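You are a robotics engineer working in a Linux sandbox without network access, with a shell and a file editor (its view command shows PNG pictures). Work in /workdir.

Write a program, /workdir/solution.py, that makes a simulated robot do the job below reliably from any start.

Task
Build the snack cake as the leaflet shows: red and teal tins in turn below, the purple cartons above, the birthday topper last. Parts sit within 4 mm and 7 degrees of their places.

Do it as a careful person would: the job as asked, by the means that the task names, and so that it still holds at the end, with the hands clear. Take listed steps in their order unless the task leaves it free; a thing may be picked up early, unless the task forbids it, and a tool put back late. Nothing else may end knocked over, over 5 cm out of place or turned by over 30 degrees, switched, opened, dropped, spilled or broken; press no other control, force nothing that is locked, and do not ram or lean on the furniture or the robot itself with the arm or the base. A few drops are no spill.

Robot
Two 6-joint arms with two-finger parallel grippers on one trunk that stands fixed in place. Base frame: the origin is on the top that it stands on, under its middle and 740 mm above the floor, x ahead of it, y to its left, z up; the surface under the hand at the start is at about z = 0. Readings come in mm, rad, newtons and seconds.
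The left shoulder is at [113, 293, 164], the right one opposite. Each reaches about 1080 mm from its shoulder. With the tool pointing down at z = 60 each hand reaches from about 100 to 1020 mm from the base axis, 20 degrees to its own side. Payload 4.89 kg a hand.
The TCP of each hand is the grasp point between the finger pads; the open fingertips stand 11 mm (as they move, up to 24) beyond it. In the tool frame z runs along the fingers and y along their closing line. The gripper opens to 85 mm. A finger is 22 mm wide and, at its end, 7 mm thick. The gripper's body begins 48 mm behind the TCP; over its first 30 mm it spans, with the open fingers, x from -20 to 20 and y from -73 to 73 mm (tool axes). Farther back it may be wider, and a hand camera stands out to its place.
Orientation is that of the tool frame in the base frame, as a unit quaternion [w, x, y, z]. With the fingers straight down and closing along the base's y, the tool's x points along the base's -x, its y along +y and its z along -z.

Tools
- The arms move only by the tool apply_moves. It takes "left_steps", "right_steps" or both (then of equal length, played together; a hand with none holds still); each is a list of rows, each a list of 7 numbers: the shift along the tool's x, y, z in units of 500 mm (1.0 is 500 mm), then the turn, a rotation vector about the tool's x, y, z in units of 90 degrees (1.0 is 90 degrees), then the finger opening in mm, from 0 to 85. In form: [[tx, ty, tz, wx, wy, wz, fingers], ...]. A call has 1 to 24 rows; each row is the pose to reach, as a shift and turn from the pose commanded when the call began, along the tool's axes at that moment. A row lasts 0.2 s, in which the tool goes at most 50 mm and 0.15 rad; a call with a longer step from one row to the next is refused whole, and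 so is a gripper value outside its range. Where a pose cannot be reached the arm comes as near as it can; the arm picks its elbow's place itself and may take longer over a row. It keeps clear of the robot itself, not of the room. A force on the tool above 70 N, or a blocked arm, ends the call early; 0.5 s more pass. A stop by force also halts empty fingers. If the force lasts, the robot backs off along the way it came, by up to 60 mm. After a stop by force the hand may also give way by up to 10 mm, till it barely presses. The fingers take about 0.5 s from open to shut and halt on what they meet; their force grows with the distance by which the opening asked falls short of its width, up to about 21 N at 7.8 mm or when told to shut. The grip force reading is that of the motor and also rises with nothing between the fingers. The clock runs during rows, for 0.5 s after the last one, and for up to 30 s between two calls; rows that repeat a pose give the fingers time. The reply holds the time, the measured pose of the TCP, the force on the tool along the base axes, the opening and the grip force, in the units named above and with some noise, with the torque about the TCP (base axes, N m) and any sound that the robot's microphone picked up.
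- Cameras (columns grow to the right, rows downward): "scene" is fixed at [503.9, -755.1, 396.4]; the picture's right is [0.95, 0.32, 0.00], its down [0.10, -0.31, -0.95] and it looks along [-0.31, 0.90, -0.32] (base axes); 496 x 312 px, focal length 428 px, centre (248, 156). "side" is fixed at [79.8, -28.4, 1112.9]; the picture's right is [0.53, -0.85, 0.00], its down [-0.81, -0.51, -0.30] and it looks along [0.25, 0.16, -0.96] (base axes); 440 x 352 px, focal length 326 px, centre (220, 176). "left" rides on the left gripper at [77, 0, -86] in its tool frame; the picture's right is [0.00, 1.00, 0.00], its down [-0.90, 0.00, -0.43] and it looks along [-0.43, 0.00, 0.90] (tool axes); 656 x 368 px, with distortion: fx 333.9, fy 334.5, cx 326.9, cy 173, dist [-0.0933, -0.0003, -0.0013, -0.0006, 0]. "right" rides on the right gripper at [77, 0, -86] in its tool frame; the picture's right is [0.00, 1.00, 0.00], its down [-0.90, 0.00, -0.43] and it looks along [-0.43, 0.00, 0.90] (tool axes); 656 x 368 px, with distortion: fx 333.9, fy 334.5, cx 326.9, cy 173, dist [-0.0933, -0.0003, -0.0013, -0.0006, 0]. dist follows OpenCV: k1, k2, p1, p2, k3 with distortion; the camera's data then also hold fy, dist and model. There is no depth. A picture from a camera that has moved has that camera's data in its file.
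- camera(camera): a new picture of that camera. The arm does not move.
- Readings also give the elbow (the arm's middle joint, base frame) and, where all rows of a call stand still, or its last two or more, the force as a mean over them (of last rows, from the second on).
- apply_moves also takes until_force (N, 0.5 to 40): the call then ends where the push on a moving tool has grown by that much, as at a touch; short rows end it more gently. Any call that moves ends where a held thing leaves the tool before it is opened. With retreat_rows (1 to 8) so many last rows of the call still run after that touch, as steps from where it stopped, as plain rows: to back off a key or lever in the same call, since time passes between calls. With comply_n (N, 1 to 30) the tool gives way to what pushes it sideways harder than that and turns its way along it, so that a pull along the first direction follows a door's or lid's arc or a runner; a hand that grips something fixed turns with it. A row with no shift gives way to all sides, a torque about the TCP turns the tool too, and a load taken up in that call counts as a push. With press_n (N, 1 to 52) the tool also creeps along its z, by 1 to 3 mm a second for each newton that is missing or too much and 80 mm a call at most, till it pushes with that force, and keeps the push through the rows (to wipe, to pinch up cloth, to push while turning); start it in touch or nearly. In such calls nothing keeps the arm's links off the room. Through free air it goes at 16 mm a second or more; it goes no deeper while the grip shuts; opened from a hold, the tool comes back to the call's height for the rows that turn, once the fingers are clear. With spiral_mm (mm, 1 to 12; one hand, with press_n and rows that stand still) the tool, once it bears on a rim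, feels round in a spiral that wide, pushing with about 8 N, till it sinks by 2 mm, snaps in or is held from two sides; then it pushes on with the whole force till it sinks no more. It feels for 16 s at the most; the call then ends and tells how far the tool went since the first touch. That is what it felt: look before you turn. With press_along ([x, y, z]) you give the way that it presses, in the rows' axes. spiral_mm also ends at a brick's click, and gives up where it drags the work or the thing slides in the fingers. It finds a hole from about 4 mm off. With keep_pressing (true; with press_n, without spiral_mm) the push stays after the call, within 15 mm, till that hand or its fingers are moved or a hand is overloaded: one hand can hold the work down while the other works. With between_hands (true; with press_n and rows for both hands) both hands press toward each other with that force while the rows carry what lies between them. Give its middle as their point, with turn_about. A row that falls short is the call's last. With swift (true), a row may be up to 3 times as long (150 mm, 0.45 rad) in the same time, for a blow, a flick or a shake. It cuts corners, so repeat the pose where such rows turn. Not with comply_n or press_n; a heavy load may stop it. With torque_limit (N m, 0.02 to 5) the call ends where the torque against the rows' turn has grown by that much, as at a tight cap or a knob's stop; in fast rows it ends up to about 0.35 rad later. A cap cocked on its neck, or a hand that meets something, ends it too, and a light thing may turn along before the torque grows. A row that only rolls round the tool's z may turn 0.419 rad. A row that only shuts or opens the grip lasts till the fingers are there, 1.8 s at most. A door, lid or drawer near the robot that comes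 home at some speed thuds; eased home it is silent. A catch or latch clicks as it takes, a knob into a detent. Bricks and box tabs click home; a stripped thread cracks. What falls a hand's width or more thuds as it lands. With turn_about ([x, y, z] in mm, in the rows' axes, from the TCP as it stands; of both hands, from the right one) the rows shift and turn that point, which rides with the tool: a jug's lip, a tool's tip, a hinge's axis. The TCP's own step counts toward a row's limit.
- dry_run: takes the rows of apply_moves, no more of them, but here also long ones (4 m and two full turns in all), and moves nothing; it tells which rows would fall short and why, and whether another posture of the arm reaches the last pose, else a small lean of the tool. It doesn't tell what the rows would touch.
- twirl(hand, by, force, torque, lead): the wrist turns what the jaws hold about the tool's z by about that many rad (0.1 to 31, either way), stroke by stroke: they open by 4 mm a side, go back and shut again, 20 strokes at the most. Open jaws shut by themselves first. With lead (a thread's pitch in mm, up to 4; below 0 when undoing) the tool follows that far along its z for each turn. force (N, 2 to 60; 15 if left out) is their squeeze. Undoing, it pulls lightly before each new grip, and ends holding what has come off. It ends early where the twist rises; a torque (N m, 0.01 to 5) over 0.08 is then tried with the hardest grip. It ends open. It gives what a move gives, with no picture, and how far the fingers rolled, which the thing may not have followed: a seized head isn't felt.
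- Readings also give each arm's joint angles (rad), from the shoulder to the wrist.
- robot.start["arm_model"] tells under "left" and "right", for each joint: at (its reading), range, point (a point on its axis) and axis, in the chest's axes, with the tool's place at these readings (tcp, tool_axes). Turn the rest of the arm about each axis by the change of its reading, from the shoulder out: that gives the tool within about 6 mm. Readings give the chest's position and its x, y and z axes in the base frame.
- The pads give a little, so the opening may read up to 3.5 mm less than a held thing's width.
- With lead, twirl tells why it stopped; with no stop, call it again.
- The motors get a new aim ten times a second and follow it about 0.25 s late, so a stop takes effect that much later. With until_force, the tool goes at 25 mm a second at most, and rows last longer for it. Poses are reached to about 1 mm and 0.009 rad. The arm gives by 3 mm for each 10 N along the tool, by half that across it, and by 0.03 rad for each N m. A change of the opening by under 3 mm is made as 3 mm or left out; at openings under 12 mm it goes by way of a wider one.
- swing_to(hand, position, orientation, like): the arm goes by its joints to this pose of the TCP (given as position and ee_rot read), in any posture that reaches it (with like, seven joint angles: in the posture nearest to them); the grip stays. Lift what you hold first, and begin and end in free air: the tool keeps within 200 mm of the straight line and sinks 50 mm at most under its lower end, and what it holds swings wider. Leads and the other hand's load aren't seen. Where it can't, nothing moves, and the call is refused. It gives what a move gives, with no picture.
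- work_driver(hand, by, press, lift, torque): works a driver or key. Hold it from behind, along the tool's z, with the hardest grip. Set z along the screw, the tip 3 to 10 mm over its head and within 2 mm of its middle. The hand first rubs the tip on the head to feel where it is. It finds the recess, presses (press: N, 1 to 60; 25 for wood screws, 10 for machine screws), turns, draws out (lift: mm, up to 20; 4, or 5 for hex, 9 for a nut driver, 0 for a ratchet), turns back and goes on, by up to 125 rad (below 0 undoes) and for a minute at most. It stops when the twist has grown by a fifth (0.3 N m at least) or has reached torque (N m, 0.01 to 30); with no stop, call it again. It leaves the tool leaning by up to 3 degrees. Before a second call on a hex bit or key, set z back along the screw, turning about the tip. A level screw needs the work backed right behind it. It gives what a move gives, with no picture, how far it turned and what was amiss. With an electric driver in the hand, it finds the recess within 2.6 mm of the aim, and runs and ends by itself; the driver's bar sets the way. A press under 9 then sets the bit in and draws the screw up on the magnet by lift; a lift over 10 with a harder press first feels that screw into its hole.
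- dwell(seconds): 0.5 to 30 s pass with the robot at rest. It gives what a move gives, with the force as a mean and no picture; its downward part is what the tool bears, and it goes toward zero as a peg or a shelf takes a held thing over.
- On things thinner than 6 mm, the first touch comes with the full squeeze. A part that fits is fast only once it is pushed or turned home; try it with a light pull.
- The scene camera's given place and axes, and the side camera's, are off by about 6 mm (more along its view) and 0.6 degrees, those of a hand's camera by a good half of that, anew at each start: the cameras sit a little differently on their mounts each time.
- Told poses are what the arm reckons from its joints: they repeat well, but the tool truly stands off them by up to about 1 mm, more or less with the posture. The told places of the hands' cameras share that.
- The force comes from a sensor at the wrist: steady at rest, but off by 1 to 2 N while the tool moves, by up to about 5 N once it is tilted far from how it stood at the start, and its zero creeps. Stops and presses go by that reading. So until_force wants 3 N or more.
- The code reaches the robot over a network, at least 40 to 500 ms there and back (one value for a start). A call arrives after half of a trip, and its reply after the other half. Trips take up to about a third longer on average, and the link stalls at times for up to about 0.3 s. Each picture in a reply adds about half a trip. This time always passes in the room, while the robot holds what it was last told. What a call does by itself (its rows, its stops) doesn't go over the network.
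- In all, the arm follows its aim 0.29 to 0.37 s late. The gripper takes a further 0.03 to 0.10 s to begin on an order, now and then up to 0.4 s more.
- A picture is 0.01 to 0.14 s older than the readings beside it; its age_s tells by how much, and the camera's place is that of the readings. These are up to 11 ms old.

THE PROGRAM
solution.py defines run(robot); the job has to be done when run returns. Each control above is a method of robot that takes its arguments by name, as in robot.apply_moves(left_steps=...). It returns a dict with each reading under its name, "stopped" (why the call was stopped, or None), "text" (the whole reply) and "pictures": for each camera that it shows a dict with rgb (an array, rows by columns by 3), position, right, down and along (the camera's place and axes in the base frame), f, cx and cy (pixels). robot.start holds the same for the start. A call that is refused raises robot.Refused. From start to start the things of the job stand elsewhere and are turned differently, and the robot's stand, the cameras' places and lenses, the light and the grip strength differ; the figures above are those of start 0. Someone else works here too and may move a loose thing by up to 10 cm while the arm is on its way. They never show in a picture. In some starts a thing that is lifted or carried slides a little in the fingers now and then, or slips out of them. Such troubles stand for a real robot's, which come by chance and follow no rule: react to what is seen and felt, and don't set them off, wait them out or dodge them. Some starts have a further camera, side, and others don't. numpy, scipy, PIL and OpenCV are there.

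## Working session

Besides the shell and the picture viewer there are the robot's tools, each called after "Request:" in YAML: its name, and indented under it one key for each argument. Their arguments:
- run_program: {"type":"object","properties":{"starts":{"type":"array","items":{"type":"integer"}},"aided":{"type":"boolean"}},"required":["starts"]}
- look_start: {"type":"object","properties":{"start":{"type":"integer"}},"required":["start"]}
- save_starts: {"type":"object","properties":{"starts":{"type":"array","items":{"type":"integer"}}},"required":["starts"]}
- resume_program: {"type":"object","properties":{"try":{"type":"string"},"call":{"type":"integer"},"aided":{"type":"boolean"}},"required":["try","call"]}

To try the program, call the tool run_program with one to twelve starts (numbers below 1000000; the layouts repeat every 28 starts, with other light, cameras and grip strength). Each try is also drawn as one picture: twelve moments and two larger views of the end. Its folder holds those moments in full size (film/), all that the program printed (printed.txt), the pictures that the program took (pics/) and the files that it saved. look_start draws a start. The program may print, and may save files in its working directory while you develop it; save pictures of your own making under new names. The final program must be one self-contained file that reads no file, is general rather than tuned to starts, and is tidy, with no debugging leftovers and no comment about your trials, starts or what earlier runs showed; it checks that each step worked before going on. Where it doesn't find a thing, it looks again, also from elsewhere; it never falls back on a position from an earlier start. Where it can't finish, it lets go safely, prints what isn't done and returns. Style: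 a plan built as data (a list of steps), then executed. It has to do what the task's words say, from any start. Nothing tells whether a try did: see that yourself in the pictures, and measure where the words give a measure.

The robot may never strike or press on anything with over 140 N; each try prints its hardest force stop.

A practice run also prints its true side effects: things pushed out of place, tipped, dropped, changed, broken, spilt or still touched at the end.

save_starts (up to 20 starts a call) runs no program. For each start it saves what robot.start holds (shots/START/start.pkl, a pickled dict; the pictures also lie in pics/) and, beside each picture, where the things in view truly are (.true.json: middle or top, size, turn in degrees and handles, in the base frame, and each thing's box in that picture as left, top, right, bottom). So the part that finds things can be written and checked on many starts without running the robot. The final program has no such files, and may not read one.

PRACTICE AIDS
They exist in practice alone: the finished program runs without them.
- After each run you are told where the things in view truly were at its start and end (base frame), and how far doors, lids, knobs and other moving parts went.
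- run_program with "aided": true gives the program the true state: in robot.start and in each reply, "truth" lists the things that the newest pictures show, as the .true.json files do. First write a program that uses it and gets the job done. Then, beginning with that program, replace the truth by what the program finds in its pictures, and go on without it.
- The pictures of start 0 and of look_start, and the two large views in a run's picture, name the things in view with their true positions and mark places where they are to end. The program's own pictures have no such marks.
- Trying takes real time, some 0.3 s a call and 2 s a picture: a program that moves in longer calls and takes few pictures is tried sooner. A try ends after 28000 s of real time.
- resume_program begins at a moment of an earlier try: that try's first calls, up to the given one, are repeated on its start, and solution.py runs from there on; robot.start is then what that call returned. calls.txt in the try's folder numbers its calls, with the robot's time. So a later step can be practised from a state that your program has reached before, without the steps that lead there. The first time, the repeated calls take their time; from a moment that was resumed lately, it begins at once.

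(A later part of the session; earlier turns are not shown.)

Request:
run_program:
  starts: [2,6,7,8,9,11,12,14,15,16,18,19]
  aided: true

```text
start 2: the program ran to its end; ended at 1168 s after 472 calls; force stops 0; side effects: cake carton2 is still touched; picture: runs/044_start2/film.png
truly, at the start (base frame, mm): round cake board middle [335.0, 0.0, 19.0], turned -90.0 degrees; square pillar middle [364.0, 300.0, 52.0], turned -143.0 degrees; red wafer roll tin middle [330.0, 180.0, 45.0], turned -130.0 degrees; teal wafer roll tin middle [115.0, 94.0, 45.0], turned 61.0 degrees; red wafer roll tin middle [264.0, 273.0, 45.0], turned -124.0 degrees; teal wafer roll tin middle [438.0, 190.0, 45.0], turned -115.0 degrees; red wafer roll tin middle [424.0, 401.0, 45.0], turned -173.0 degrees; teal wafer roll tin middle [162.0, 322.0, 45.0], turned -168.0 degrees; middle tier middle [403.0, -221.0, 42.0], turned -160.0 degrees; plum drop carton middle [198.0, 112.0, 31.0], turned -46.0 degrees; plum drop carton middle [163.0, -17.0, 31.0], turned -38.0 degrees; plum drop carton middle [199.0, -139.0, 31.0], turned -152.0 degrees; plum drop carton middle [268.0, -279.0, 31.0], turned -175.0 degrees; top tier middle [306.0, -403.0, 22.0], turned -154.0 degrees; birthday topper middle [454.0, 299.0, 57.0], turned -115.0 degrees; leaflet middle [620.0, 38.0, 133.0], turned -92.0 degrees
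truly, at the end (base frame, mm): round cake board middle [363.0, 38.0, 19.0], turned -90.0 degrees; square pillar middle [365.0, 39.0, 69.0], turned -180.0 degrees; red wafer roll tin middle [304.0, 71.0, 61.0], turned -130.0 degrees; teal wafer roll tin middle [421.0, 3.0, 61.0], turned 60.0 degrees; red wafer roll tin middle [363.0, -30.0, 61.0], turned -169.0 degrees; teal wafer roll tin middle [363.0, 105.0, 61.0], turned -115.0 degrees; red wafer roll tin middle [430.0, 71.0, 64.0], turned -174.0 degrees; teal wafer roll tin middle [307.0, 13.0, 64.0], turned 117.0 degrees; middle tier middle [422.0, 61.0, 153.0], turned 161.0 degrees; plum drop carton middle [467.0, 45.0, 137.0], turned -108.0 degrees; plum drop carton middle [405.0, 14.0, 150.0], turned -19.0 degrees; plum drop carton middle [334.0, 49.0, 171.0], turned -179.0 degrees; plum drop carton middle [268.0, -279.0, 31.0], turned -175.0 degrees; top tier middle [306.0, -403.0, 22.0], turned -154.0 degrees; birthday topper middle [454.0, 299.0, 57.0], turned -115.0 degrees; leaflet middle [620.0, 38.0, 133.0], turned -92.0 degrees
truly, parts that move: ceiling light switch rocker turns from -7 (shut) to 7 (open) degrees: 7 at the start, 7 to 7 on the way, 7 at the end
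Setback: the cake has been moved.
Setback: can't find the cake.
Setback: can't find the cake.
Setback: can't find the cake.
Setback: can't find the cake.
Setback: can't find the cake.
Setback: can't find the cake.
While leaving: the left arm has no place to look from.
While leaving: the left arm has no place to look from.
While leaving: the left arm has no place to look from.
Not in place: carton, carton, top tier, topper.

start 6: the program ran to its end; ended at 695 s after 336 calls; force stops 0; side effects: none; picture: runs/044_start6/film.png
truly, at the start (base frame, mm): round cake board middle [351.0, 502.0, 19.0], turned -84.0 degrees; square pillar middle [180.0, 618.0, 52.0], turned 7.0 degrees; red wafer roll tin middle [374.0, 854.0, 45.0], turned 99.0 degrees; teal wafer roll tin middle [601.0, 761.0, 45.0], turned 119.0 degrees; red wafer roll tin middle [107.0, 570.0, 45.0], turned -71.0 degrees; teal wafer roll tin middle [463.0, 736.0, 45.0], turned -143.0 degrees; red wafer roll tin middle [162.0, 806.0, 45.0], turned -23.0 degrees; teal wafer roll tin middle [248.0, 811.0, 45.0], turned 59.0 degrees; middle tier middle [441.0, 293.0, 42.0], turned 179.0 degrees; plum drop carton middle [288.0, 198.0, 31.0], turned -18.0 degrees; plum drop carton middle [478.0, 177.0, 31.0], turned 125.0 degrees; plum drop carton middle [150.0, 301.0, 31.0], turned 55.0 degrees; plum drop carton middle [220.0, 331.0, 31.0], turned 16.0 degrees; top tier middle [151.0, 128.0, 22.0], turned 112.0 degrees; birthday topper middle [358.0, 715.0, 57.0], turned -50.0 degrees; topper holder middle [358.0, 715.0, 15.0], turned 130.0 degrees
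truly, at the end (base frame, mm): round cake board middle [351.0, 502.0, 19.0], turned -84.0 degrees; square pillar middle [351.0, 502.0, 68.0], turned 6.0 degrees; red wafer roll tin middle [358.0, 435.0, 61.0], turned 105.0 degrees; teal wafer roll tin middle [295.0, 462.0, 61.0], turned 140.0 degrees; red wafer roll tin middle [289.0, 530.0, 61.0], turned -95.0 degrees; teal wafer roll tin middle [343.0, 569.0, 61.0], turned -136.0 degrees; red wafer roll tin middle [405.0, 542.0, 61.0], turned -32.0 degrees; teal wafer roll tin middle [413.0, 475.0, 61.0], turned 65.0 degrees; middle tier middle [351.0, 502.0, 147.0], turned -175.0 degrees; plum drop carton middle [347.0, 551.0, 142.0], turned 6.0 degrees; plum drop carton middle [401.0, 507.0, 142.0], turned 95.0 degrees; plum drop carton middle [301.0, 497.0, 142.0], turned 94.0 degrees; plum drop carton middle [356.0, 452.0, 142.0], turned 5.0 degrees; top tier middle [351.0, 502.0, 197.0], turned 96.0 degrees; birthday topper middle [350.0, 502.0, 247.0], turned -84.0 degrees; leaflet middle [624.0, 500.0, 133.0], turned -90.0 degrees
The cake is built.

start 7: the program ran to its end; ended at 674 s after 340 calls; force stops 0; side effects: none; picture: runs/044_start7/film.png
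truly, at the start (base frame, mm): round cake board middle [351.0, -5.0, 19.0], turned -90.0 degrees; square pillar middle [172.0, 177.0, 52.0], turned 78.0 degrees; red wafer roll tin middle [181.0, 29.0, 45.0], turned 96.0 degrees; teal wafer roll tin middle [351.0, 168.0, 45.0], turned -3.0 degrees; red wafer roll tin middle [135.0, 97.0, 45.0], turned -13.0 degrees; teal wafer roll tin middle [467.0, 376.0, 45.0], turned -87.0 degrees; red wafer roll tin middle [225.0, 371.0, 45.0], turned 80.0 degrees; teal wafer roll tin middle [430.0, 190.0, 45.0], turned -113.0 degrees; middle tier middle [398.0, -201.0, 42.0], turned 173.0 degrees; plum drop carton middle [177.0, -317.0, 31.0], turned 3.0 degrees; plum drop carton middle [124.0, -206.0, 31.0], turned 75.0 degrees; plum drop carton middle [239.0, -201.0, 31.0], turned -29.0 degrees; plum drop carton middle [265.0, -283.0, 31.0], turned -68.0 degrees; top tier middle [327.0, -413.0, 22.0], turned -107.0 degrees; birthday topper middle [359.0, 286.0, 57.0], turned -126.0 degrees; ceiling light switch rocker middle [734.0, 400.0, 403.0], turned to 7.0 degrees (shut -7.0, open 7.0)
truly, at the end (base frame, mm): round cake board middle [352.0, -5.0, 19.0], turned -90.0 degrees; square pillar middle [352.0, -5.0, 68.0], turned 89.0 degrees; red wafer roll tin middle [411.0, 28.0, 61.0], turned 96.0 degrees; teal wafer roll tin middle [410.0, -39.0, 61.0], turned -4.0 degrees; red wafer roll tin middle [293.0, 29.0, 61.0], turned -13.0 degrees; teal wafer roll tin middle [293.0, -38.0, 61.0], turned -88.0 degrees; red wafer roll tin middle [351.0, -73.0, 61.0], turned 4.0 degrees; teal wafer roll tin middle [353.0, 63.0, 61.0], turned -114.0 degrees; middle tier middle [351.0, -5.0, 147.0], turned 179.0 degrees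; plum drop carton middle [350.0, -56.0, 142.0], turned -1.0 degrees; plum drop carton middle [301.0, -4.0, 142.0], turned 89.0 degrees; plum drop carton middle [352.0, 45.0, 142.0], turned -1.0 degrees; plum drop carton middle [401.0, -6.0, 142.0], turned -91.0 degrees; top tier middle [351.0, -5.0, 197.0], turned -91.0 degrees; birthday topper middle [351.0, -5.0, 247.0], turned -91.0 degrees; topper holder middle [360.0, 285.0, 15.0], turned 54.0 degrees
truly, parts that move: ceiling light switch rocker turns from -7 (shut) to 7 (open) degrees: 7 at the start, 7 to 7 on the way, 7 at the end
The cake is built.

start 8: the program ran to its end; ended at 798 s after 407 calls; force stops 0; side effects: none; picture: runs/044_start8/film.png
truly, at the start (base frame, mm): round cake board middle [325.0, -8.0, 19.0], turned -89.0 degrees; square pillar middle [447.0, 125.0, 52.0], turned 179.0 degrees; red wafer roll tin middle [221.0, 146.0, 45.0], turned -113.0 degrees; teal wafer roll tin middle [294.0, 439.0, 45.0], turned 125.0 degrees; red wafer roll tin middle [188.0, 338.0, 45.0], turned -176.0 degrees; teal wafer roll tin middle [256.0, 325.0, 45.0], turned 163.0 degrees; red wafer roll tin middle [346.0, 231.0, 45.0], turned 89.0 degrees; teal wafer roll tin middle [487.0, 383.0, 45.0], turned -102.0 degrees; middle tier middle [399.0, -219.0, 42.0], turned -91.0 degrees; plum drop carton middle [271.0, -229.0, 31.0], turned 46.0 degrees; plum drop carton middle [275.0, -166.0, 31.0], turned 94.0 degrees; plum drop carton middle [107.0, -158.0, 31.0], turned -144.0 degrees; plum drop carton middle [150.0, -101.0, 31.0], turned 69.0 degrees; top tier middle [465.0, -375.0, 22.0], turned 151.0 degrees; birthday topper middle [451.0, 276.0, 57.0],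 turned -104.0 degrees; leaflet middle [613.0, 67.0, 133.0], turned -85.0 degrees
truly, at the end (base frame, mm): round cake board middle [324.0, -8.0, 19.0], turned -89.0 degrees; square pillar middle [325.0, -8.0, 68.0], turned -179.0 degrees; red wafer roll tin middle [265.0, 25.0, 61.0], turned -112.0 degrees; teal wafer roll tin middle [267.0, -43.0, 61.0], turned 125.0 degrees; red wafer roll tin middle [326.0, -75.0, 61.0], turned 158.0 degrees; teal wafer roll tin middle [384.0, -41.0, 61.0], turned 165.0 degrees; red wafer roll tin middle [382.0, 27.0, 61.0], turned 91.0 degrees; teal wafer roll tin middle [323.0, 60.0, 61.0], turned -102.0 degrees; middle tier middle [325.0, -8.0, 147.0], turned -88.0 degrees; plum drop carton middle [375.0, -6.0, 142.0], turned 93.0 degrees; plum drop carton middle [275.0, -10.0, 142.0], turned 92.0 degrees; plum drop carton middle [327.0, -58.0, 142.0], turned -178.0 degrees; plum drop carton middle [323.0, 42.0, 142.0], turned 2.0 degrees; top tier middle [325.0, -8.0, 197.0], turned -178.0 degrees; birthday topper middle [326.0, -9.0, 247.0], turned -88.0 degrees; topper holder middle [451.0, 276.0, 15.0], turned 76.0 degrees
Setback: the red tin has slipped.
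The cake is built.

start 9: the program ran to its end; ended at 553 s after 112 calls; force stops 0; side effects: none; picture: runs/044_start9/film.png
truly, at the start (base frame, mm): round cake board middle [264.0, 442.0, 19.0], turned 91.0 degrees; square pillar middle [357.0, 604.0, 52.0], turned -32.0 degrees; red wafer roll tin middle [424.0, 518.0, 45.0], turned 108.0 degrees; teal wafer roll tin middle [278.0, 677.0, 45.0], turned 83.0 degrees; red wafer roll tin middle [262.0, 771.0, 45.0], turned -76.0 degrees; teal wafer roll tin middle [521.0, 795.0, 45.0], turned -18.0 degrees; red wafer roll tin middle [153.0, 660.0, 45.0], turned 163.0 degrees; teal wafer roll tin middle [492.0, 707.0, 45.0], turned 98.0 degrees; middle tier middle [432.0, 243.0, 42.0], turned -95.0 degrees; plum drop carton middle [83.0, 9.0, 31.0], turned 127.0 degrees; plum drop carton middle [418.0, 432.0, 31.0], turned 143.0 degrees; plum drop carton middle [318.0, 256.0, 31.0], turned 161.0 degrees; top tier middle [491.0, 0.0, 22.0], turned -44.0 degrees; birthday topper middle [438.0, 604.0, 57.0], turned -61.0 degrees
truly, at the end (base frame, mm): round cake board middle [264.0, 442.0, 19.0], turned 91.0 degrees; square pillar middle [357.0, 604.0, 52.0], turned -32.0 degrees; red wafer roll tin middle [424.0, 518.0, 45.0], turned 108.0 degrees; teal wafer roll tin middle [278.0, 677.0, 45.0], turned 83.0 degrees; red wafer roll tin middle [262.0, 771.0, 45.0], turned -76.0 degrees; teal wafer roll tin middle [521.0, 795.0, 45.0], turned -18.0 degrees; red wafer roll tin middle [153.0, 660.0, 45.0], turned 163.0 degrees; teal wafer roll tin middle [492.0, 707.0, 45.0], turned 98.0 degrees; middle tier middle [432.0, 243.0, 42.0], turned -95.0 degrees; plum drop carton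 middle [83.0, 9.0, 31.0], turned 127.0 degrees; plum drop carton middle [418.0, 432.0, 31.0], turned 143.0 degrees; plum drop carton middle [148.0, 241.0, 31.0], turned 89.0 degrees; plum drop carton middle [318.0, 256.0, 31.0], turned 161.0 degrees; top tier middle [491.0, 0.0, 22.0], turned -44.0 degrees; birthday topper middle [438.0, 604.0, 57.0], turned -61.0 degrees
Setback: there is no place to look from.
Setback: there is no place to look from.
Setback: there is no place to look from.
Setback: there is no place to look from.
Setback: there is no place to look from.
Setback: there is no place to look from.
Setback: there is no place to look from.
Not in place: pillar, red tin, teal tin, red tin, teal tin, red tin, teal tin, middle tier, carton, carton, carton, carton, top tier, topper.

start 11: the program ran to its end; ended at 778 s after 413 calls; force stops 0; side effects: none; picture: runs/044_start11/film.png
truly, at the start (base frame, mm): round cake board middle [348.0, 425.0, 19.0], turned -79.0 degrees; square pillar middle [88.0, 535.0, 52.0], turned -111.0 degrees; red wafer roll tin middle [176.0, 530.0, 45.0], turned -86.0 degrees; teal wafer roll tin middle [174.0, 816.0, 45.0], turned -19.0 degrees; red wafer roll tin middle [453.0, 588.0, 45.0], turned -84.0 degrees; teal wafer roll tin middle [205.0, 749.0, 45.0], turned -7.0 degrees; red wafer roll tin middle [289.0, 746.0, 45.0], turned 167.0 degrees; teal wafer roll tin middle [328.0, 836.0, 45.0], turned -24.0 degrees; middle tier middle [401.0, 160.0, 42.0], turned -76.0 degrees; plum drop carton middle [270.0, 57.0, 31.0], turned -97.0 degrees; plum drop carton middle [197.0, -19.0, 31.0], turned 146.0 degrees; plum drop carton middle [141.0, 53.0, 31.0], turned 118.0 degrees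; plum drop carton middle [173.0, 138.0, 31.0], turned 31.0 degrees; top tier middle [138.0, 260.0, 22.0], turned 72.0 degrees; birthday topper middle [371.0, 624.0, 57.0], turned -80.0 degrees; topper holder middle [371.0, 624.0, 15.0], turned 100.0 degrees
truly, at the end (base frame, mm): round cake board middle [348.0, 425.0, 19.0], turned -79.0 degrees; square pillar middle [348.0, 425.0, 68.0], turned 101.0 degrees; red wafer roll tin middle [408.0, -17.0, 45.0], turned -120.0 degrees; teal wafer roll tin middle [411.0, 403.0, 61.0], turned -38.0 degrees; red wafer roll tin middle [361.0, 359.0, 61.0], turned -88.0 degrees; teal wafer roll tin middle [335.0, 492.0, 61.0], turned -11.0 degrees; red wafer roll tin middle [399.0, 469.0, 61.0], turned 163.0 degrees; teal wafer roll tin middle [296.0, 382.0, 61.0], turned -102.0 degrees; middle tier middle [401.0, 160.0, 42.0], turned -76.0 degrees; plum drop carton middle [270.0, 57.0, 31.0], turned -97.0 degrees; plum drop carton middle [197.0, -19.0, 31.0], turned 146.0 degrees; plum drop carton middle [141.0, 53.0, 31.0], turned 118.0 degrees; plum drop carton middle [173.0, 138.0, 31.0], turned 31.0 degrees; top tier middle [138.0, 260.0, 22.0], turned 72.0 degrees; birthday topper middle [371.0, 624.0, 57.0], turned -80.0 degrees; yellow t-shirt middle [307.0, -419.0, 32.0], its own corners (two of the hem, then the upper outer ends) [[386.0, -415.0, 1.0], [314.0, -423.0, 1.0], [258.0, -321.0, 1.0], [362.0, -496.0, 1.0]], the middle of its top edge [223.0, -397.0, 5.0], 20% lying open
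Setback: the left arm fell short.
Setback: the teal tin does not sit right.
Setback: the teal tin does not go into its place.
Setback: the red tin does not go into its place.
Setback: the red tin does not go into its place.
Setback: the fingers did not close on it.
Setback: the fingers did not close on it.
Not in place: red tin, middle tier, carton, carton, carton, carton, top tier, topper.

start 12: the program ran to its end; ended at 801 s after 461 calls; force stops 0; side effects: none; picture: runs/044_start12/film.png
truly, at the start (base frame, mm): round cake board middle [335.0, 0.0, 19.0], turned -90.0 degrees; square pillar middle [357.0, 234.0, 52.0], turned -8.0 degrees; red wafer roll tin middle [475.0, 5.0, 45.0], turned 23.0 degrees; teal wafer roll tin middle [462.0, 273.0, 45.0], turned 8.0 degrees; red wafer roll tin middle [163.0, 253.0, 45.0], turned -64.0 degrees; teal wafer roll tin middle [275.0, 147.0, 45.0], turned 167.0 degrees; red wafer roll tin middle [384.0, 420.0, 45.0], turned 130.0 degrees; teal wafer roll tin middle [480.0, 110.0, 45.0], turned -84.0 degrees; middle tier middle [391.0, -215.0, 42.0], turned -86.0 degrees; plum drop carton middle [456.0, -422.0, 31.0], turned -53.0 degrees; plum drop carton middle [516.0, -344.0, 31.0], turned 69.0 degrees; plum drop carton middle [352.0, -363.0, 31.0], turned -57.0 degrees; plum drop carton middle [183.0, 23.0, 31.0], turned -111.0 degrees; top tier middle [196.0, -315.0, 22.0], turned 73.0 degrees; birthday topper middle [323.0, 333.0, 57.0], turned -81.0 degrees; ceiling light switch rocker middle [734.0, 400.0, 403.0], turned to 7.0 degrees (shut -7.0, open 7.0)
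truly, at the end (base frame, mm): round cake board middle [335.0, 0.0, 19.0], turned -90.0 degrees; square pillar middle [335.0, 0.0, 68.0], turned 0.0 degrees; red wafer roll tin middle [336.0, -68.0, 61.0], turned 23.0 degrees; teal wafer roll tin middle [276.0, -33.0, 61.0], turned 9.0 degrees; red wafer roll tin middle [277.0, 34.0, 61.0], turned -109.0 degrees; teal wafer roll tin middle [336.0, 68.0, 61.0], turned 166.0 degrees; red wafer roll tin middle [394.0, 34.0, 61.0], turned -170.0 degrees; teal wafer roll tin middle [394.0, -33.0, 61.0], turned -84.0 degrees; middle tier middle [335.0, 0.0, 148.0], turned -90.0 degrees; plum drop carton middle [336.0, -50.0, 142.0], turned 0.0 degrees; plum drop carton middle [516.0, -345.0, 31.0], turned 78.0 degrees; plum drop carton middle [352.0, -363.0, 31.0], turned -57.0 degrees; plum drop carton middle [335.0, 51.0, 142.0], turned -180.0 degrees; top tier middle [196.0, -315.0, 22.0], turned 73.0 degrees; birthday topper middle [323.0, 333.0, 57.0], turned -81.0 degrees; topper holder middle [323.0, 333.0, 15.0], turned 99.0 degrees
truly, parts that move: ceiling light switch rocker turns from -7 (shut) to 7 (open) degrees: 7 at the start, 7 to 7 on the way, 7 at the end
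Setback: the fingers did not close on it.
Setback: the fingers did not close on it.
Setback: the fingers did not close on it.
Setback: the fingers did not close on it.
Setback: the fingers did not close on it.
Setback: the fingers did not close on it.
Setback: the fingers did not close on it.
Not in place: carton, carton, top tier, topper.

start 14: the program ran to its end; ended at 672 s after 337 calls; force stops 0; side effects: none; picture: runs/044_start14/film.png
truly, at the start (base frame, mm): round cake board middle [337.0, 125.0, 19.0], turned -166.0 degrees; square pillar middle [291.0, 318.0, 52.0], turned 98.0 degrees; red wafer roll tin middle [408.0, 306.0, 45.0], turned -175.0 degrees; teal wafer roll tin middle [155.0, 299.0, 45.0], turned 62.0 degrees; red wafer roll tin middle [407.0, 505.0, 45.0], turned -161.0 degrees; teal wafer roll tin middle [137.0, 57.0, 45.0], turned -23.0 degrees; red wafer roll tin middle [228.0, 372.0, 45.0], turned 65.0 degrees; teal wafer roll tin middle [196.0, 519.0, 45.0], turned -128.0 degrees; middle tier middle [345.0, -95.0, 42.0], turned -97.0 degrees; plum drop carton middle [190.0, -33.0, 31.0], turned 14.0 degrees; plum drop carton middle [305.0, -216.0, 31.0], turned 106.0 degrees; plum drop carton middle [110.0, -145.0, 31.0], turned -155.0 degrees; plum drop carton middle [210.0, -159.0, 31.0], turned 114.0 degrees; top tier middle [437.0, -285.0, 22.0], turned -63.0 degrees; birthday topper middle [505.0, 327.0, 57.0], turned -87.0 degrees; leaflet middle [598.0, 51.0, 133.0], turned -88.0 degrees
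truly, at the end (base frame, mm): round cake board middle [336.0, 125.0, 19.0], turned -166.0 degrees; square pillar middle [336.0, 125.0, 68.0], turned 104.0 degrees; red wafer roll tin middle [383.0, 76.0, 61.0], turned -176.0 degrees; teal wafer roll tin middle [402.0, 141.0, 61.0], turned 151.0 degrees; red wafer roll tin middle [271.0, 108.0, 61.0], turned -164.0 degrees; teal wafer roll tin middle [318.0, 60.0, 61.0], turned -24.0 degrees; red wafer roll tin middle [355.0, 190.0, 61.0], turned 39.0 degrees; teal wafer roll tin middle [289.0, 174.0, 61.0], turned -99.0 degrees; middle tier middle [336.0, 124.0, 147.0], turned -76.0 degrees; plum drop carton middle [348.0, 75.0, 142.0], turned 14.0 degrees; plum drop carton middle [384.0, 137.0, 142.0], turned 103.0 degrees; plum drop carton middle [323.0, 173.0, 142.0], turned -166.0 degrees; plum drop carton middle [287.0, 112.0, 142.0], turned 105.0 degrees; top tier middle [336.0, 124.0, 197.0], turned -78.0 degrees; birthday topper middle [336.0, 124.0, 247.0], turned -167.0 degrees; leaflet middle [598.0, 51.0, 133.0], turned -88.0 degrees
The cake is built.

start 15: the program ran to its end; ended at 494 s after 240 calls; force stops 0; side effects: none; picture: runs/044_start15/film.png
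truly, at the start (base frame, mm): round cake board middle [377.0, 9.0, 19.0], turned -87.0 degrees; square pillar middle [439.0, 148.0, 52.0], turned -92.0 degrees; red wafer roll tin middle [184.0, 107.0, 45.0], turned 0.0 degrees; teal wafer roll tin middle [192.0, 238.0, 45.0], turned 78.0 degrees; red wafer roll tin middle [287.0, 265.0, 45.0], turned -125.0 degrees; teal wafer roll tin middle [350.0, 164.0, 45.0], turned -58.0 degrees; red wafer roll tin middle [484.0, 426.0, 45.0], turned -51.0 degrees; teal wafer roll tin middle [597.0, 263.0, 45.0], turned -82.0 degrees; middle tier middle [386.0, -225.0, 42.0], turned 5.0 degrees; plum drop carton middle [201.0, 47.0, 31.0], turned -151.0 degrees; plum drop carton middle [94.0, -92.0, 31.0], turned -176.0 degrees; plum drop carton middle [144.0, 6.0, 31.0], turned 87.0 degrees; plum drop carton middle [217.0, -191.0, 31.0], turned 15.0 degrees; top tier middle [203.0, -285.0, 22.0], turned 48.0 degrees; birthday topper middle [447.0, 227.0, 57.0], turned -96.0 degrees; ceiling light switch rocker middle [734.0, 400.0, 403.0], turned to 7.0 degrees (shut -7.0, open 7.0)
truly, at the end (base frame, mm): round cake board middle [378.0, 9.0, 19.0], turned -88.0 degrees; square pillar middle [378.0, 9.0, 68.0], turned -89.0 degrees; red wafer roll tin middle [380.0, -59.0, 61.0], turned 1.0 degrees; teal wafer roll tin middle [321.0, -27.0, 61.0], turned 65.0 degrees; red wafer roll tin middle [318.0, 40.0, 61.0], turned -122.0 degrees; teal wafer roll tin middle [438.0, -22.0, 61.0], turned -55.0 degrees; red wafer roll tin middle [435.0, 45.0, 61.0], turned -49.0 degrees; teal wafer roll tin middle [502.0, -43.0, 21.0], turned 7.0 degrees; middle tier middle [386.0, -225.0, 42.0], turned 5.0 degrees; plum drop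 carton middle [201.0, 47.0, 31.0], turned -151.0 degrees; plum drop carton middle [94.0, -92.0, 31.0], turned -176.0 degrees; plum drop carton middle [144.0, 6.0, 31.0], turned 87.0 degrees; plum drop carton middle [217.0, -191.0, 31.0], turned 15.0 degrees; top tier middle [203.0, -285.0, 22.0], turned 48.0 degrees; birthday topper middle [447.0, 227.0, 57.0], turned -96.0 degrees; leaflet middle [623.0, -18.0, 133.0], turned -88.0 degrees
truly, parts that move: ceiling light switch rocker turns from -7 (shut) to 7 (open) degrees: 7 at the start, 7 to 7 on the way, 7 at the end; door lever turns from 0 (shut) to 40 (open) degrees: -0 at the start, -0 to -0 on the way, -0 at the end
Setback: the teal tin does not sit right.
Setback: the teal tin did not stay in its place.
Setback: no arm can bring the teal tin to its place.
Setback: no arm can bring the teal tin to its place.
Setback: no arm can bring the teal tin to its place.
Setback: no arm can bring the teal tin to its place.
Setback: no arm can bring the teal tin to its place.
Not in place: teal tin, middle tier, carton, carton, carton, carton, top tier, topper.

start 16: the program ran to its end; ended at 668 s after 360 calls; force stops 0; side effects: none; picture: runs/044_start16/film.png
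truly, at the start (base frame, mm): round cake board middle [328.0, -21.0, 19.0], turned -88.0 degrees; square pillar middle [404.0, 286.0, 52.0], turned 76.0 degrees; red wafer roll tin middle [249.0, 139.0, 45.0], turned -155.0 degrees; teal wafer roll tin middle [216.0, 252.0, 45.0], turned 114.0 degrees; red wafer roll tin middle [318.0, 413.0, 45.0], turned 145.0 degrees; teal wafer roll tin middle [132.0, 100.0, 45.0], turned -131.0 degrees; red wafer roll tin middle [515.0, 394.0, 45.0], turned 172.0 degrees; teal wafer roll tin middle [284.0, 207.0, 45.0], turned -10.0 degrees; middle tier middle [437.0, -234.0, 42.0], turned -2.0 degrees; plum drop carton middle [159.0, -285.0, 31.0], turned 32.0 degrees; plum drop carton middle [306.0, -247.0, 31.0], turned 80.0 degrees; plum drop carton middle [363.0, -363.0, 31.0], turned 35.0 degrees; plum drop carton middle [169.0, 19.0, 31.0], turned -122.0 degrees; top tier middle [195.0, -199.0, 22.0], turned 82.0 degrees; birthday topper middle [456.0, 189.0, 57.0], turned -93.0 degrees; leaflet middle [632.0, 23.0, 133.0], turned -90.0 degrees
truly, at the end (base frame, mm): round cake board middle [327.0, -21.0, 19.0], turned -88.0 degrees; square pillar middle [327.0, -21.0, 68.0], turned 92.0 degrees; red wafer roll tin middle [268.0, 11.0, 61.0], turned -153.0 degrees; teal wafer roll tin middle [269.0, -57.0, 61.0], turned 130.0 degrees; red wafer roll tin middle [330.0, -89.0, 61.0], turned 146.0 degrees; teal wafer roll tin middle [326.0, 46.0, 61.0], turned -129.0 degrees; red wafer roll tin middle [385.0, 14.0, 61.0], turned 173.0 degrees; teal wafer roll tin middle [388.0, -53.0, 61.0], turned -10.0 degrees; middle tier middle [327.0, -21.0, 147.0], turned 1.0 degrees; plum drop carton middle [326.0, -81.0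, 131.0], turned -172.0 degrees; plum drop carton middle [377.0, -21.0, 142.0], turned 91.0 degrees; plum drop carton middle [278.0, -23.0, 142.0], turned 91.0 degrees; plum drop carton middle [326.0, 28.0, 142.0], turned -179.0 degrees; top tier middle [327.0, -22.0, 197.0], turned 92.0 degrees; birthday topper middle [327.0, -22.0, 247.0], turned -89.0 degrees; topper holder middle [456.0, 189.0, 15.0], turned 87.0 degrees
The cake is built.

start 18: the program ran to its end; ended at 626 s after 330 calls; force stops 0; side effects: none; picture: runs/044_start18/film.png
truly, at the start (base frame, mm): round cake board middle [277.0, 287.0, 19.0], turned 96.0 degrees; square pillar middle [165.0, 594.0, 52.0], turned 9.0 degrees; red wafer roll tin middle [342.0, 481.0, 45.0], turned -179.0 degrees; teal wafer roll tin middle [430.0, 457.0, 45.0], turned -40.0 degrees; red wafer roll tin middle [360.0, 612.0, 45.0], turned -9.0 degrees; teal wafer roll tin middle [292.0, 617.0, 45.0], turned -176.0 degrees; red wafer roll tin middle [246.0, 461.0, 45.0], turned 94.0 degrees; teal wafer roll tin middle [269.0, 707.0, 45.0], turned -17.0 degrees; middle tier middle [280.0, 75.0, 42.0], turned -103.0 degrees; plum drop carton middle [208.0, -62.0, 31.0], turned -135.0 degrees; plum drop carton middle [430.0, 335.0, 31.0], turned 173.0 degrees; plum drop carton middle [133.0, -56.0, 31.0], turned -24.0 degrees; plum drop carton middle [161.0, 141.0, 31.0], turned 105.0 degrees; top tier middle [465.0, -68.0, 22.0], turned 107.0 degrees; birthday topper middle [450.0, 594.0, 57.0], turned -107.0 degrees; topper holder middle [450.0, 594.0, 15.0], turned 73.0 degrees
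truly, at the end (base frame, mm): round cake board middle [277.0, 287.0, 19.0], turned 96.0 degrees; square pillar middle [277.0, 288.0, 68.0], turned 6.0 degrees; red wafer roll tin middle [333.0, 327.0, 61.0], turned -174.0 degrees; teal wafer roll tin middle [223.0, 248.0, 61.0], turned -34.0 degrees; red wafer roll tin middle [285.0, 220.0, 61.0], turned -2.0 degrees; teal wafer roll tin middle [339.0, 261.0, 61.0], turned 176.0 degrees; red wafer roll tin middle [216.0, 315.0, 61.0], turned 55.0 degrees; teal wafer roll tin middle [271.0, 355.0, 61.0], turned -10.0 degrees; middle tier middle [278.0, 288.0, 147.0], turned -85.0 degrees; plum drop carton middle [327.0, 292.0, 142.0], turned -84.0 degrees; plum drop carton middle [273.0, 338.0, 142.0], turned -175.0 degrees; plum drop carton middle [282.0, 238.0, 142.0], turned 5.0 degrees; plum drop carton middle [228.0, 283.0, 142.0], turned 95.0 degrees; top tier middle [278.0, 288.0, 197.0], turned 96.0 degrees; birthday topper middle [450.0, 594.0, 57.0], turned -107.0 degrees; leaflet middle [598.0, 308.0, 133.0], turned -84.0 degrees
Setback: no arm can bring the topper to its place.
Setback: no arm can bring the topper to its place.
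Setback: no arm can bring the topper to its place.
Setback: no arm can bring the topper to its place.
Setback: no arm can bring the topper to its place.
Setback: no arm can bring the topper to its place.
Not in place: topper.

start 19: the program ran to its end; ended at 824 s after 369 calls; force stops 0; side effects: none; picture: runs/044_start19/film.png
truly, at the start (base frame, mm): round cake board middle [373.0, -11.0, 19.0], turned 88.0 degrees; square pillar middle [475.0, 148.0, 52.0], turned 109.0 degrees; red wafer roll tin middle [247.0, 264.0, 45.0], turned -121.0 degrees; teal wafer roll tin middle [265.0, 429.0, 45.0], turned -136.0 degrees; red wafer roll tin middle [332.0, 146.0, 45.0], turned 53.0 degrees; teal wafer roll tin middle [154.0, 23.0, 45.0], turned 117.0 degrees; red wafer roll tin middle [179.0, 160.0, 45.0], turned -87.0 degrees; teal wafer roll tin middle [465.0, 282.0, 45.0], turned 131.0 degrees; middle tier middle [317.0, -222.0, 42.0], turned -86.0 degrees; plum drop carton middle [281.0, -373.0, 31.0], turned 129.0 degrees; plum drop carton middle [442.0, -250.0, 31.0], turned -15.0 degrees; plum drop carton middle [105.0, -134.0, 31.0], turned -149.0 degrees; plum drop carton middle [134.0, -188.0, 31.0], turned -178.0 degrees; top tier middle [466.0, -336.0, 22.0], turned -170.0 degrees; birthday topper middle [346.0, 309.0, 57.0], turned -119.0 degrees; leaflet middle [621.0, -14.0, 133.0], turned -89.0 degrees
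truly, at the end (base frame, mm): round cake board middle [374.0, -11.0, 19.0], turned 88.0 degrees; square pillar middle [374.0, -11.0, 68.0], turned 89.0 degrees; red wafer roll tin middle [372.0, -78.0, 61.0], turned -167.0 degrees; teal wafer roll tin middle [314.0, -43.0, 61.0], turned 177.0 degrees; red wafer roll tin middle [433.0, 21.0, 61.0], turned 52.0 degrees; teal wafer roll tin middle [376.0, 57.0, 61.0], turned 112.0 degrees; red wafer roll tin middle [316.0, 25.0, 61.0], turned -89.0 degrees; teal wafer roll tin middle [431.0, -46.0, 61.0], turned 129.0 degrees; middle tier middle [374.0, -11.0, 147.0], turned -88.0 degrees; plum drop carton middle [375.0, -61.0, 142.0], turned -178.0 degrees; plum drop carton middle [372.0, 39.0, 142.0], turned 2.0 degrees; plum drop carton middle [323.0, -13.0, 142.0], turned 92.0 degrees; plum drop carton middle [423.0, -9.0, 142.0], turned 92.0 degrees; top tier middle [374.0, -10.0, 197.0], turned -179.0 degrees; birthday topper middle [375.0, -11.0, 247.0], turned -89.0 degrees; leaflet middle [621.0, -14.0, 133.0], turned -89.0 degrees
truly, parts that move: ceiling light switch rocker turns from -7 (shut) to 7 (open) degrees: 7 at the start, 7 to 7 on the way, 7 at the end
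Setback: the right arm can't reach.
Setback: the part is not between the fingers.
The cake is built.
```

```bash
cd /workdir && python dev/sum.py 44 | cut -c1-900
```

```text
044_start11 [23.7, 23.2] | pilL45 [the left arm fell short @19] (dry9/18) (dry6, 7, 8, 9,/18) (dry9/18) | pilL60 gone top tier [138.22 259.8   -0.34] | teaL | redL | redL | teaL | teaL [the teal tin does not sit right @62] | teaL miss(13,8d@68) ~0.91(0,-0,-7,3d) miss(9,3d@71) miss(13,12d@74) ~0.79(-0,0,-2,4d) miss(6,3d@77) [the teal tin does not go into its place @77] | teaL | redL30 ~0.58(11,0,1,7d) miss(4,7d@94) ~0.64(-2,0,-13,8d) miss(11,7d@97) ~0.50(15,0,8,12d) miss(2,12d@100) ~0.66(-12,0,-9,9d) ~0.54(-8,0,-6,6d) miss(1,5d@103) [the red tin does not go into its place @103] ~0.65(14,0,4,9d) | redL15 miss(12,6d@113) miss(12,8d@116) miss(12,7d@119) miss(12,8d@122) [the red tin does not go into its place @122] | redL15 [the fingers did not close on it @128] | redL15 [the fingers did not close on it @130] END ['red tin', 'middle tier', 'carton', 'carton', 'carton', 'carton', 'top tier', '
044_start12 [16.1, 18.6] | pilL | teaL | redR | redL15 | teaL | teaL | redL15 | midR | carL | carR | carR [the fingers did not close on it @93] | carR [the fingers did not close on it @95] | carR [the fingers did not close on it @97] | carR [the fingers did not close on it @99] | carR [the fingers did not close on it @101] | carR [the fingers did not close on it @103] | carR [the fingers did not close on it @105] END ['carton', 'carton', 'top tier', 'topper'] 801.10
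044_start14 [19.4, 19.6] | pilL | redL | teaR | teaL30 | redL ~0.92(0,0,0,3d) | redL15 | teaL15 | midL | carL | carR | carR | carR ~0.97(-0,-0,3,0d) | toptiR ~0.55(-1,0,9,3d) | topL30 END [] 672.30
044_start15 [26.7, 31.5] | pilL | teaL [the teal tin does not sit right @29] | teaR ~0.86(-3,-0,-8,2d) miss(8,2d@35) ~0.68(-1,-0,-8,4d) miss(8,3d@38) ~0.49(-2,-0,1,5d) miss(3,4d@41) [the teal tin did not stay in its place @42] | teaL | redR | redL | teaL | redL [no arm can bring the teal tin to its place @78] [no arm can bring the teal tin to its place @78] [no arm can bring the teal tin to its place @78] [no arm can bring the teal tin to its place @78] [no arm can bring the teal tin to its place @78] END ['teal tin', 'middle tier', 'carton', 'carton', 'carton', 'carton', 'top tier', 'topper'] 494.30
044_start16 [25.1, 29.7] | pilL | redL | teaL | teaL | redL | redL | teaL | midR | carL | carR | carR | carR45 ~0.64(15,0,8,17d) miss(4,17d@98) ~0.80(2,0,3,3d) ~0.75(16,0,8,9d) miss(-1,9d@101) | toptiR | topL30 END [] 667.50
044_start18 [19.2, 20.0] | tea>L | pilL15 | teaL | redL | redL | teaL | teaL | redL15 | midL | carL | carL | carL | carL | toptiL [no arm can bring the topper to its place @113] [no arm can bring the topper to its place @113] [no arm can bring the topper to its place @113] [no arm can bring the topper to its place @113] [no arm can bring the topper to its place @113] [no arm can bring the topper to its place @113] END ['topper'] 626.10
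044_start19 [23.5, 22.9] | pilL | redL | teaL ~0.98(-0,0,0,3d) | teaL | redL | redL | teaL15 | midR | carR | carR | carR | carR [the right arm can't reach @93] | carR15 | toptiR gone top tier [ 465.36 -335.82    0.15] [the part is not between the fingers @102] | toptiR | topR30 ~0.89(4,0,-1,2d) miss(24,0d@116) miss(24,0d@119) END [] 823.60
044_start2 [26.5, 31.8] | pilL | redL | teaL | teaL | redL | redL | teaL30 | midR | carR | carL | carL [the cake has been moved @89] [can't find the cake @104] [can't find the cake @119] [can't find the cake @134] [can't find the cake @149] [can't find the cake @164] [can't find the cake @179] END ['carton', 'carton', 'top tier', 'topper'] 1168.40
044_start6 [17.8, 17.5] | pilL | redL | teaL | teaL | redL | redL30 | teaL | midL | carL | carL (dry12, 13, 14,/15) | carL15 (dry3, 4, 5, 6,/15) (dry3, 4, 5, 6,/15) | carL45 | toptiL | topL30 END [] 695.30
044_start7 [16.2, 15.7] | pilL | redL | teaL | teaL | redL | redL15 | teaL | midR | carR | carR | carR15 ~0.88(4,-0,-1,6d) miss(8,6d@91) | carR30 | toptiR | topL30 END [] 673.70
044_start8 [36.8, 36.4] | pilL | redL | teaL ~0.93(0,0,6,2d) | teaL | redL | redL30 ~0.59(-9,1,-5,6d) miss(-1,6d@56) ~0.25(-14,0,-11,8d) ~0.33(4,0,-2,5d) ~0.30(0,0,0,0d) ~0.05(0,0,0,0d) ~0.02(0,0,0,0d) [the red tin has slipped @63] ~-0.04(0,0,0,0d) ~-0.05(0,0,0,0d) ~-0.04(0,0,0,0d) | redL | teaL | midR | carL | carR | carR | carR | toptiR | topL30 END [] 798.30
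044_start9 [21.2, 24.0] [there is no place to look from @6] [23.7, 20.7] [there is no place to look from @11] [24.3, 22.6] gone carton [147.21 242.86  18.  ] gone carton [319.94 253.02  -0.09] [there is no place to look from @15] [22.4, 23.6] gone carton [317.73 258.62  -0.07] gone teal tin [278.05 666.98   0.11] [there is no place to look from @27] [22.3, 24.0] gone carton [319.65 256.52  -0.08] [there is no place to look from @29] [21.7, 24.0] gone carton [415.91 431.24  -0.05] gone pillar [379.45 366.    15.  ] gone carton [318.37 257.23  -0.09] [there is no place to look from @33] [23.2, 23.9] [there is no place to look from @38] END ['pillar', 'red tin', 'teal tin', 'red tin', 'teal tin', 'red tin', 'teal tin', 'middle tier', 'carton', 'carton', 'carton', 'carton', 'top tier',
```

```bash
cd /workdir && cat dev/shw.py; sed -n '/== middle/,/TROUBLE/p' runs/044_start2/log.txt | cut -c1-150; cd dev; python shw.py 044_start2 78-89
```

```text
from load import *
# usage: shw.py RUN_start idx... ; contact sheet of hand views
V=views_of('/workdir/runs/'+sys.argv[1]);L=[]
for a in sys.argv[2:]:
    L+=list(range(int(a.split('-')[0]),int(a.split('-')[-1])+1))
sheet([V[k].rgb for k in L],3 if len(L)>4 else 2,'/tmp/a.png',1 if len(L)<=12 else .66,L)
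== middle tier True right 2.82 0.00 373.10 #65
  see middle tier 0.96/652 [0.1 -0.5 0.9 0.0 0.0 -0.1]
  see carton 0.00/0 [0.0 0.0 0.0 0.0 0.0 0.0] #66
  see middle tier 0.79/804 [0.2 -0.1 -0.2 0.0 0.0 -0.1]
  see carton 0.00/0 [0.0 0.0 0.0 0.0 0.0 0.0]
  gap 26.00 30.8 #67
  see middle tier 0.81/771 [-0.0 0.0 0.0 0.0 0.0 0.1]
  gripped [ 403.59 -220.      0.65] 20.13
  load 0.96 [0.0 0.0 0.0 0.0 0.0 0.0] 30.9 #68
  cake 0.79/1014 [0.7 2.4 1.1 0.0 0.0 0.3]
  base 0.83/98 [0.2 0.0 0.1 0.0 -0.0 0.1]
  load 0.96 [0.0 0.0 0.0 0.0 0.0 0.0] 30.9 #69
  cake 0.81/183 [-0.4 -0.3 -0.3 0.0 0.0 0.0]
  base 0.00/0 [0.0 0.0 0.0 0.0 0.0 0.0]
  stop 0 stopped in row 13 (right hand): the force on the tool changed by as much as was asked; the
  load 0.94 [0.0 0.0 0.0 0.0 0.0 0.0] 30.1 #70
  in [-0.2 0.2 0.1 0.1 -0.1 0.0] [ 0.2 -0.3  1.4] #71
  placed 0.88/751 [-0.5 0.3 0.3 0.1 0.0 0.1]
== carton True right 2.95 0.00 405.00 #72
  see carton 1.00/73 [-2.8 -3.8 -0.0 0.0 0.0 2.4]
  see carton 0.96/97 [0.1 4.4 0.1 0.0 0.0 0.7]
  see carton 0.92/38 [0.2 5.1 -0.0 0.0 0.0 -0.7] #73
  see carton 1.00/45 [0.4 -0.3 0.0 0.0 0.0 0.1]
  see carton 0.93/163 [0.2 -0.2 0.0 0.0 0.0 -0.4]
  see carton 1.00/6 [0.0 -0.0 -0.0 0.0 0.0 -1.7]
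  touch 1.00 35.60 1.2
  touch 1.08 35.60 0.2
  touch 1.33 35.30 1.9
  gap 35.30 1.9 #74
  see carton 0.82/80 [0.2 0.3 -0.1 0.0 0.0 0.2]
  gripped [162.82 -13.93   0.04] 141.77
  load 0.96 [0.0 0.0 0.0 0.0 0.0 0.0] 1.3 #75
  cake 0.82/836 [-0.4 0.1 0.0 0.0 0.0 0.1]
  base 0.90/325 [-0.0 -0.1 0.2 0.0 -0.0 0.0]
  load 0.92 [0.0 0.0 0.0 0.0 0.0 0.0] 1.5 #76
  cake 0.81/866 [0.2 0.3 0.0 0.0 0.0 -0.0]
  base 0.89/317 [-0.0 -0.0 0.1 0.0 0.0 0.0]
  load 0.95 [0.0 0.0 0.0 0.0 0.0 0.0] 2.1 #77
  in [0.6 0.6 -1.0 0.0 -0.1 0.0] [-0.1  0.3  0.9] #78
  placed 0.84/90 [0.6 -0.5 -0.2 0.0 -0.1 0.0]
== carton True left 3.34 0.00 447.40 #79
  see carton 0.87/99 [-0.8 -4.4 0.1 0.0 0.0 1.1] #80
  see carton 0.91/171 [0.5 0.1 0.0 0.0 0.0 0.0]
  touch 1.00 35.60 1.6
  gap 34.40 6.5 #81
  see carton 0.65/80 [-0.3 0.6 -0.0 0.0 0.0 -0.5]
  gripped [198.97 111.61   0.03] 133.40
  load 0.98 [0.0 0.0 0.0 0.0 0.0 0.0] 6.2 #82
  cake 0.86/829 [-0.7 -2.3 -1.0 0.0 0.0 0.1]
  base 0.86/570 [-0.0 -0.0 0.2 -0.0 -0.1 0.1]
  load 0.98 [0.0 0.0 0.0 0.0 0.0 0.0] 6.0 #83
  cake 0.86/839 [0.2 -0.4 -0.1 0.0 0.0 -0.1]
  base 0.86/585 [-0.1 -0.0 0.1 0.0 -0.0 0.1]
  load 0.99 [0.0 0.0 0.0 0.0 0.0 0.0] 5.9 #84
  in [0.7 -0.7 -1.3 0.2 0.0 -0.1] [0.2 0.5 1.9] #85
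  placed 0.86/95 [0.2 -0.2 -0.3 0.0 -0.5 -0.1]
== carton True left 3.52 0.00 491.30 #86
  see carton 1.00/99 [-1.0 -1.8 0.0 0.0 0.0 -0.0] #87
  see carton 0.92/169 [0.1 -0.1 0.1 0.0 0.0 -0.4]
  touch 1.00 35.30 1.4
  gap 34.40 6.3 #88
  see carton 0.80/84 [0.5 0.2 -0.0 0.0 0.0 -0.2]
  gripped [ 199.42 -139.94    0.15] 26.81
  load 0.97 [0.0 0.0 0.0 0.0 0.0 0.0] 5.7 #89
  cake 0.04/959 [2.6 5.1 -0.2 0.0 0.0 -1.3]
TROUBLE the cake has been moved #90
```

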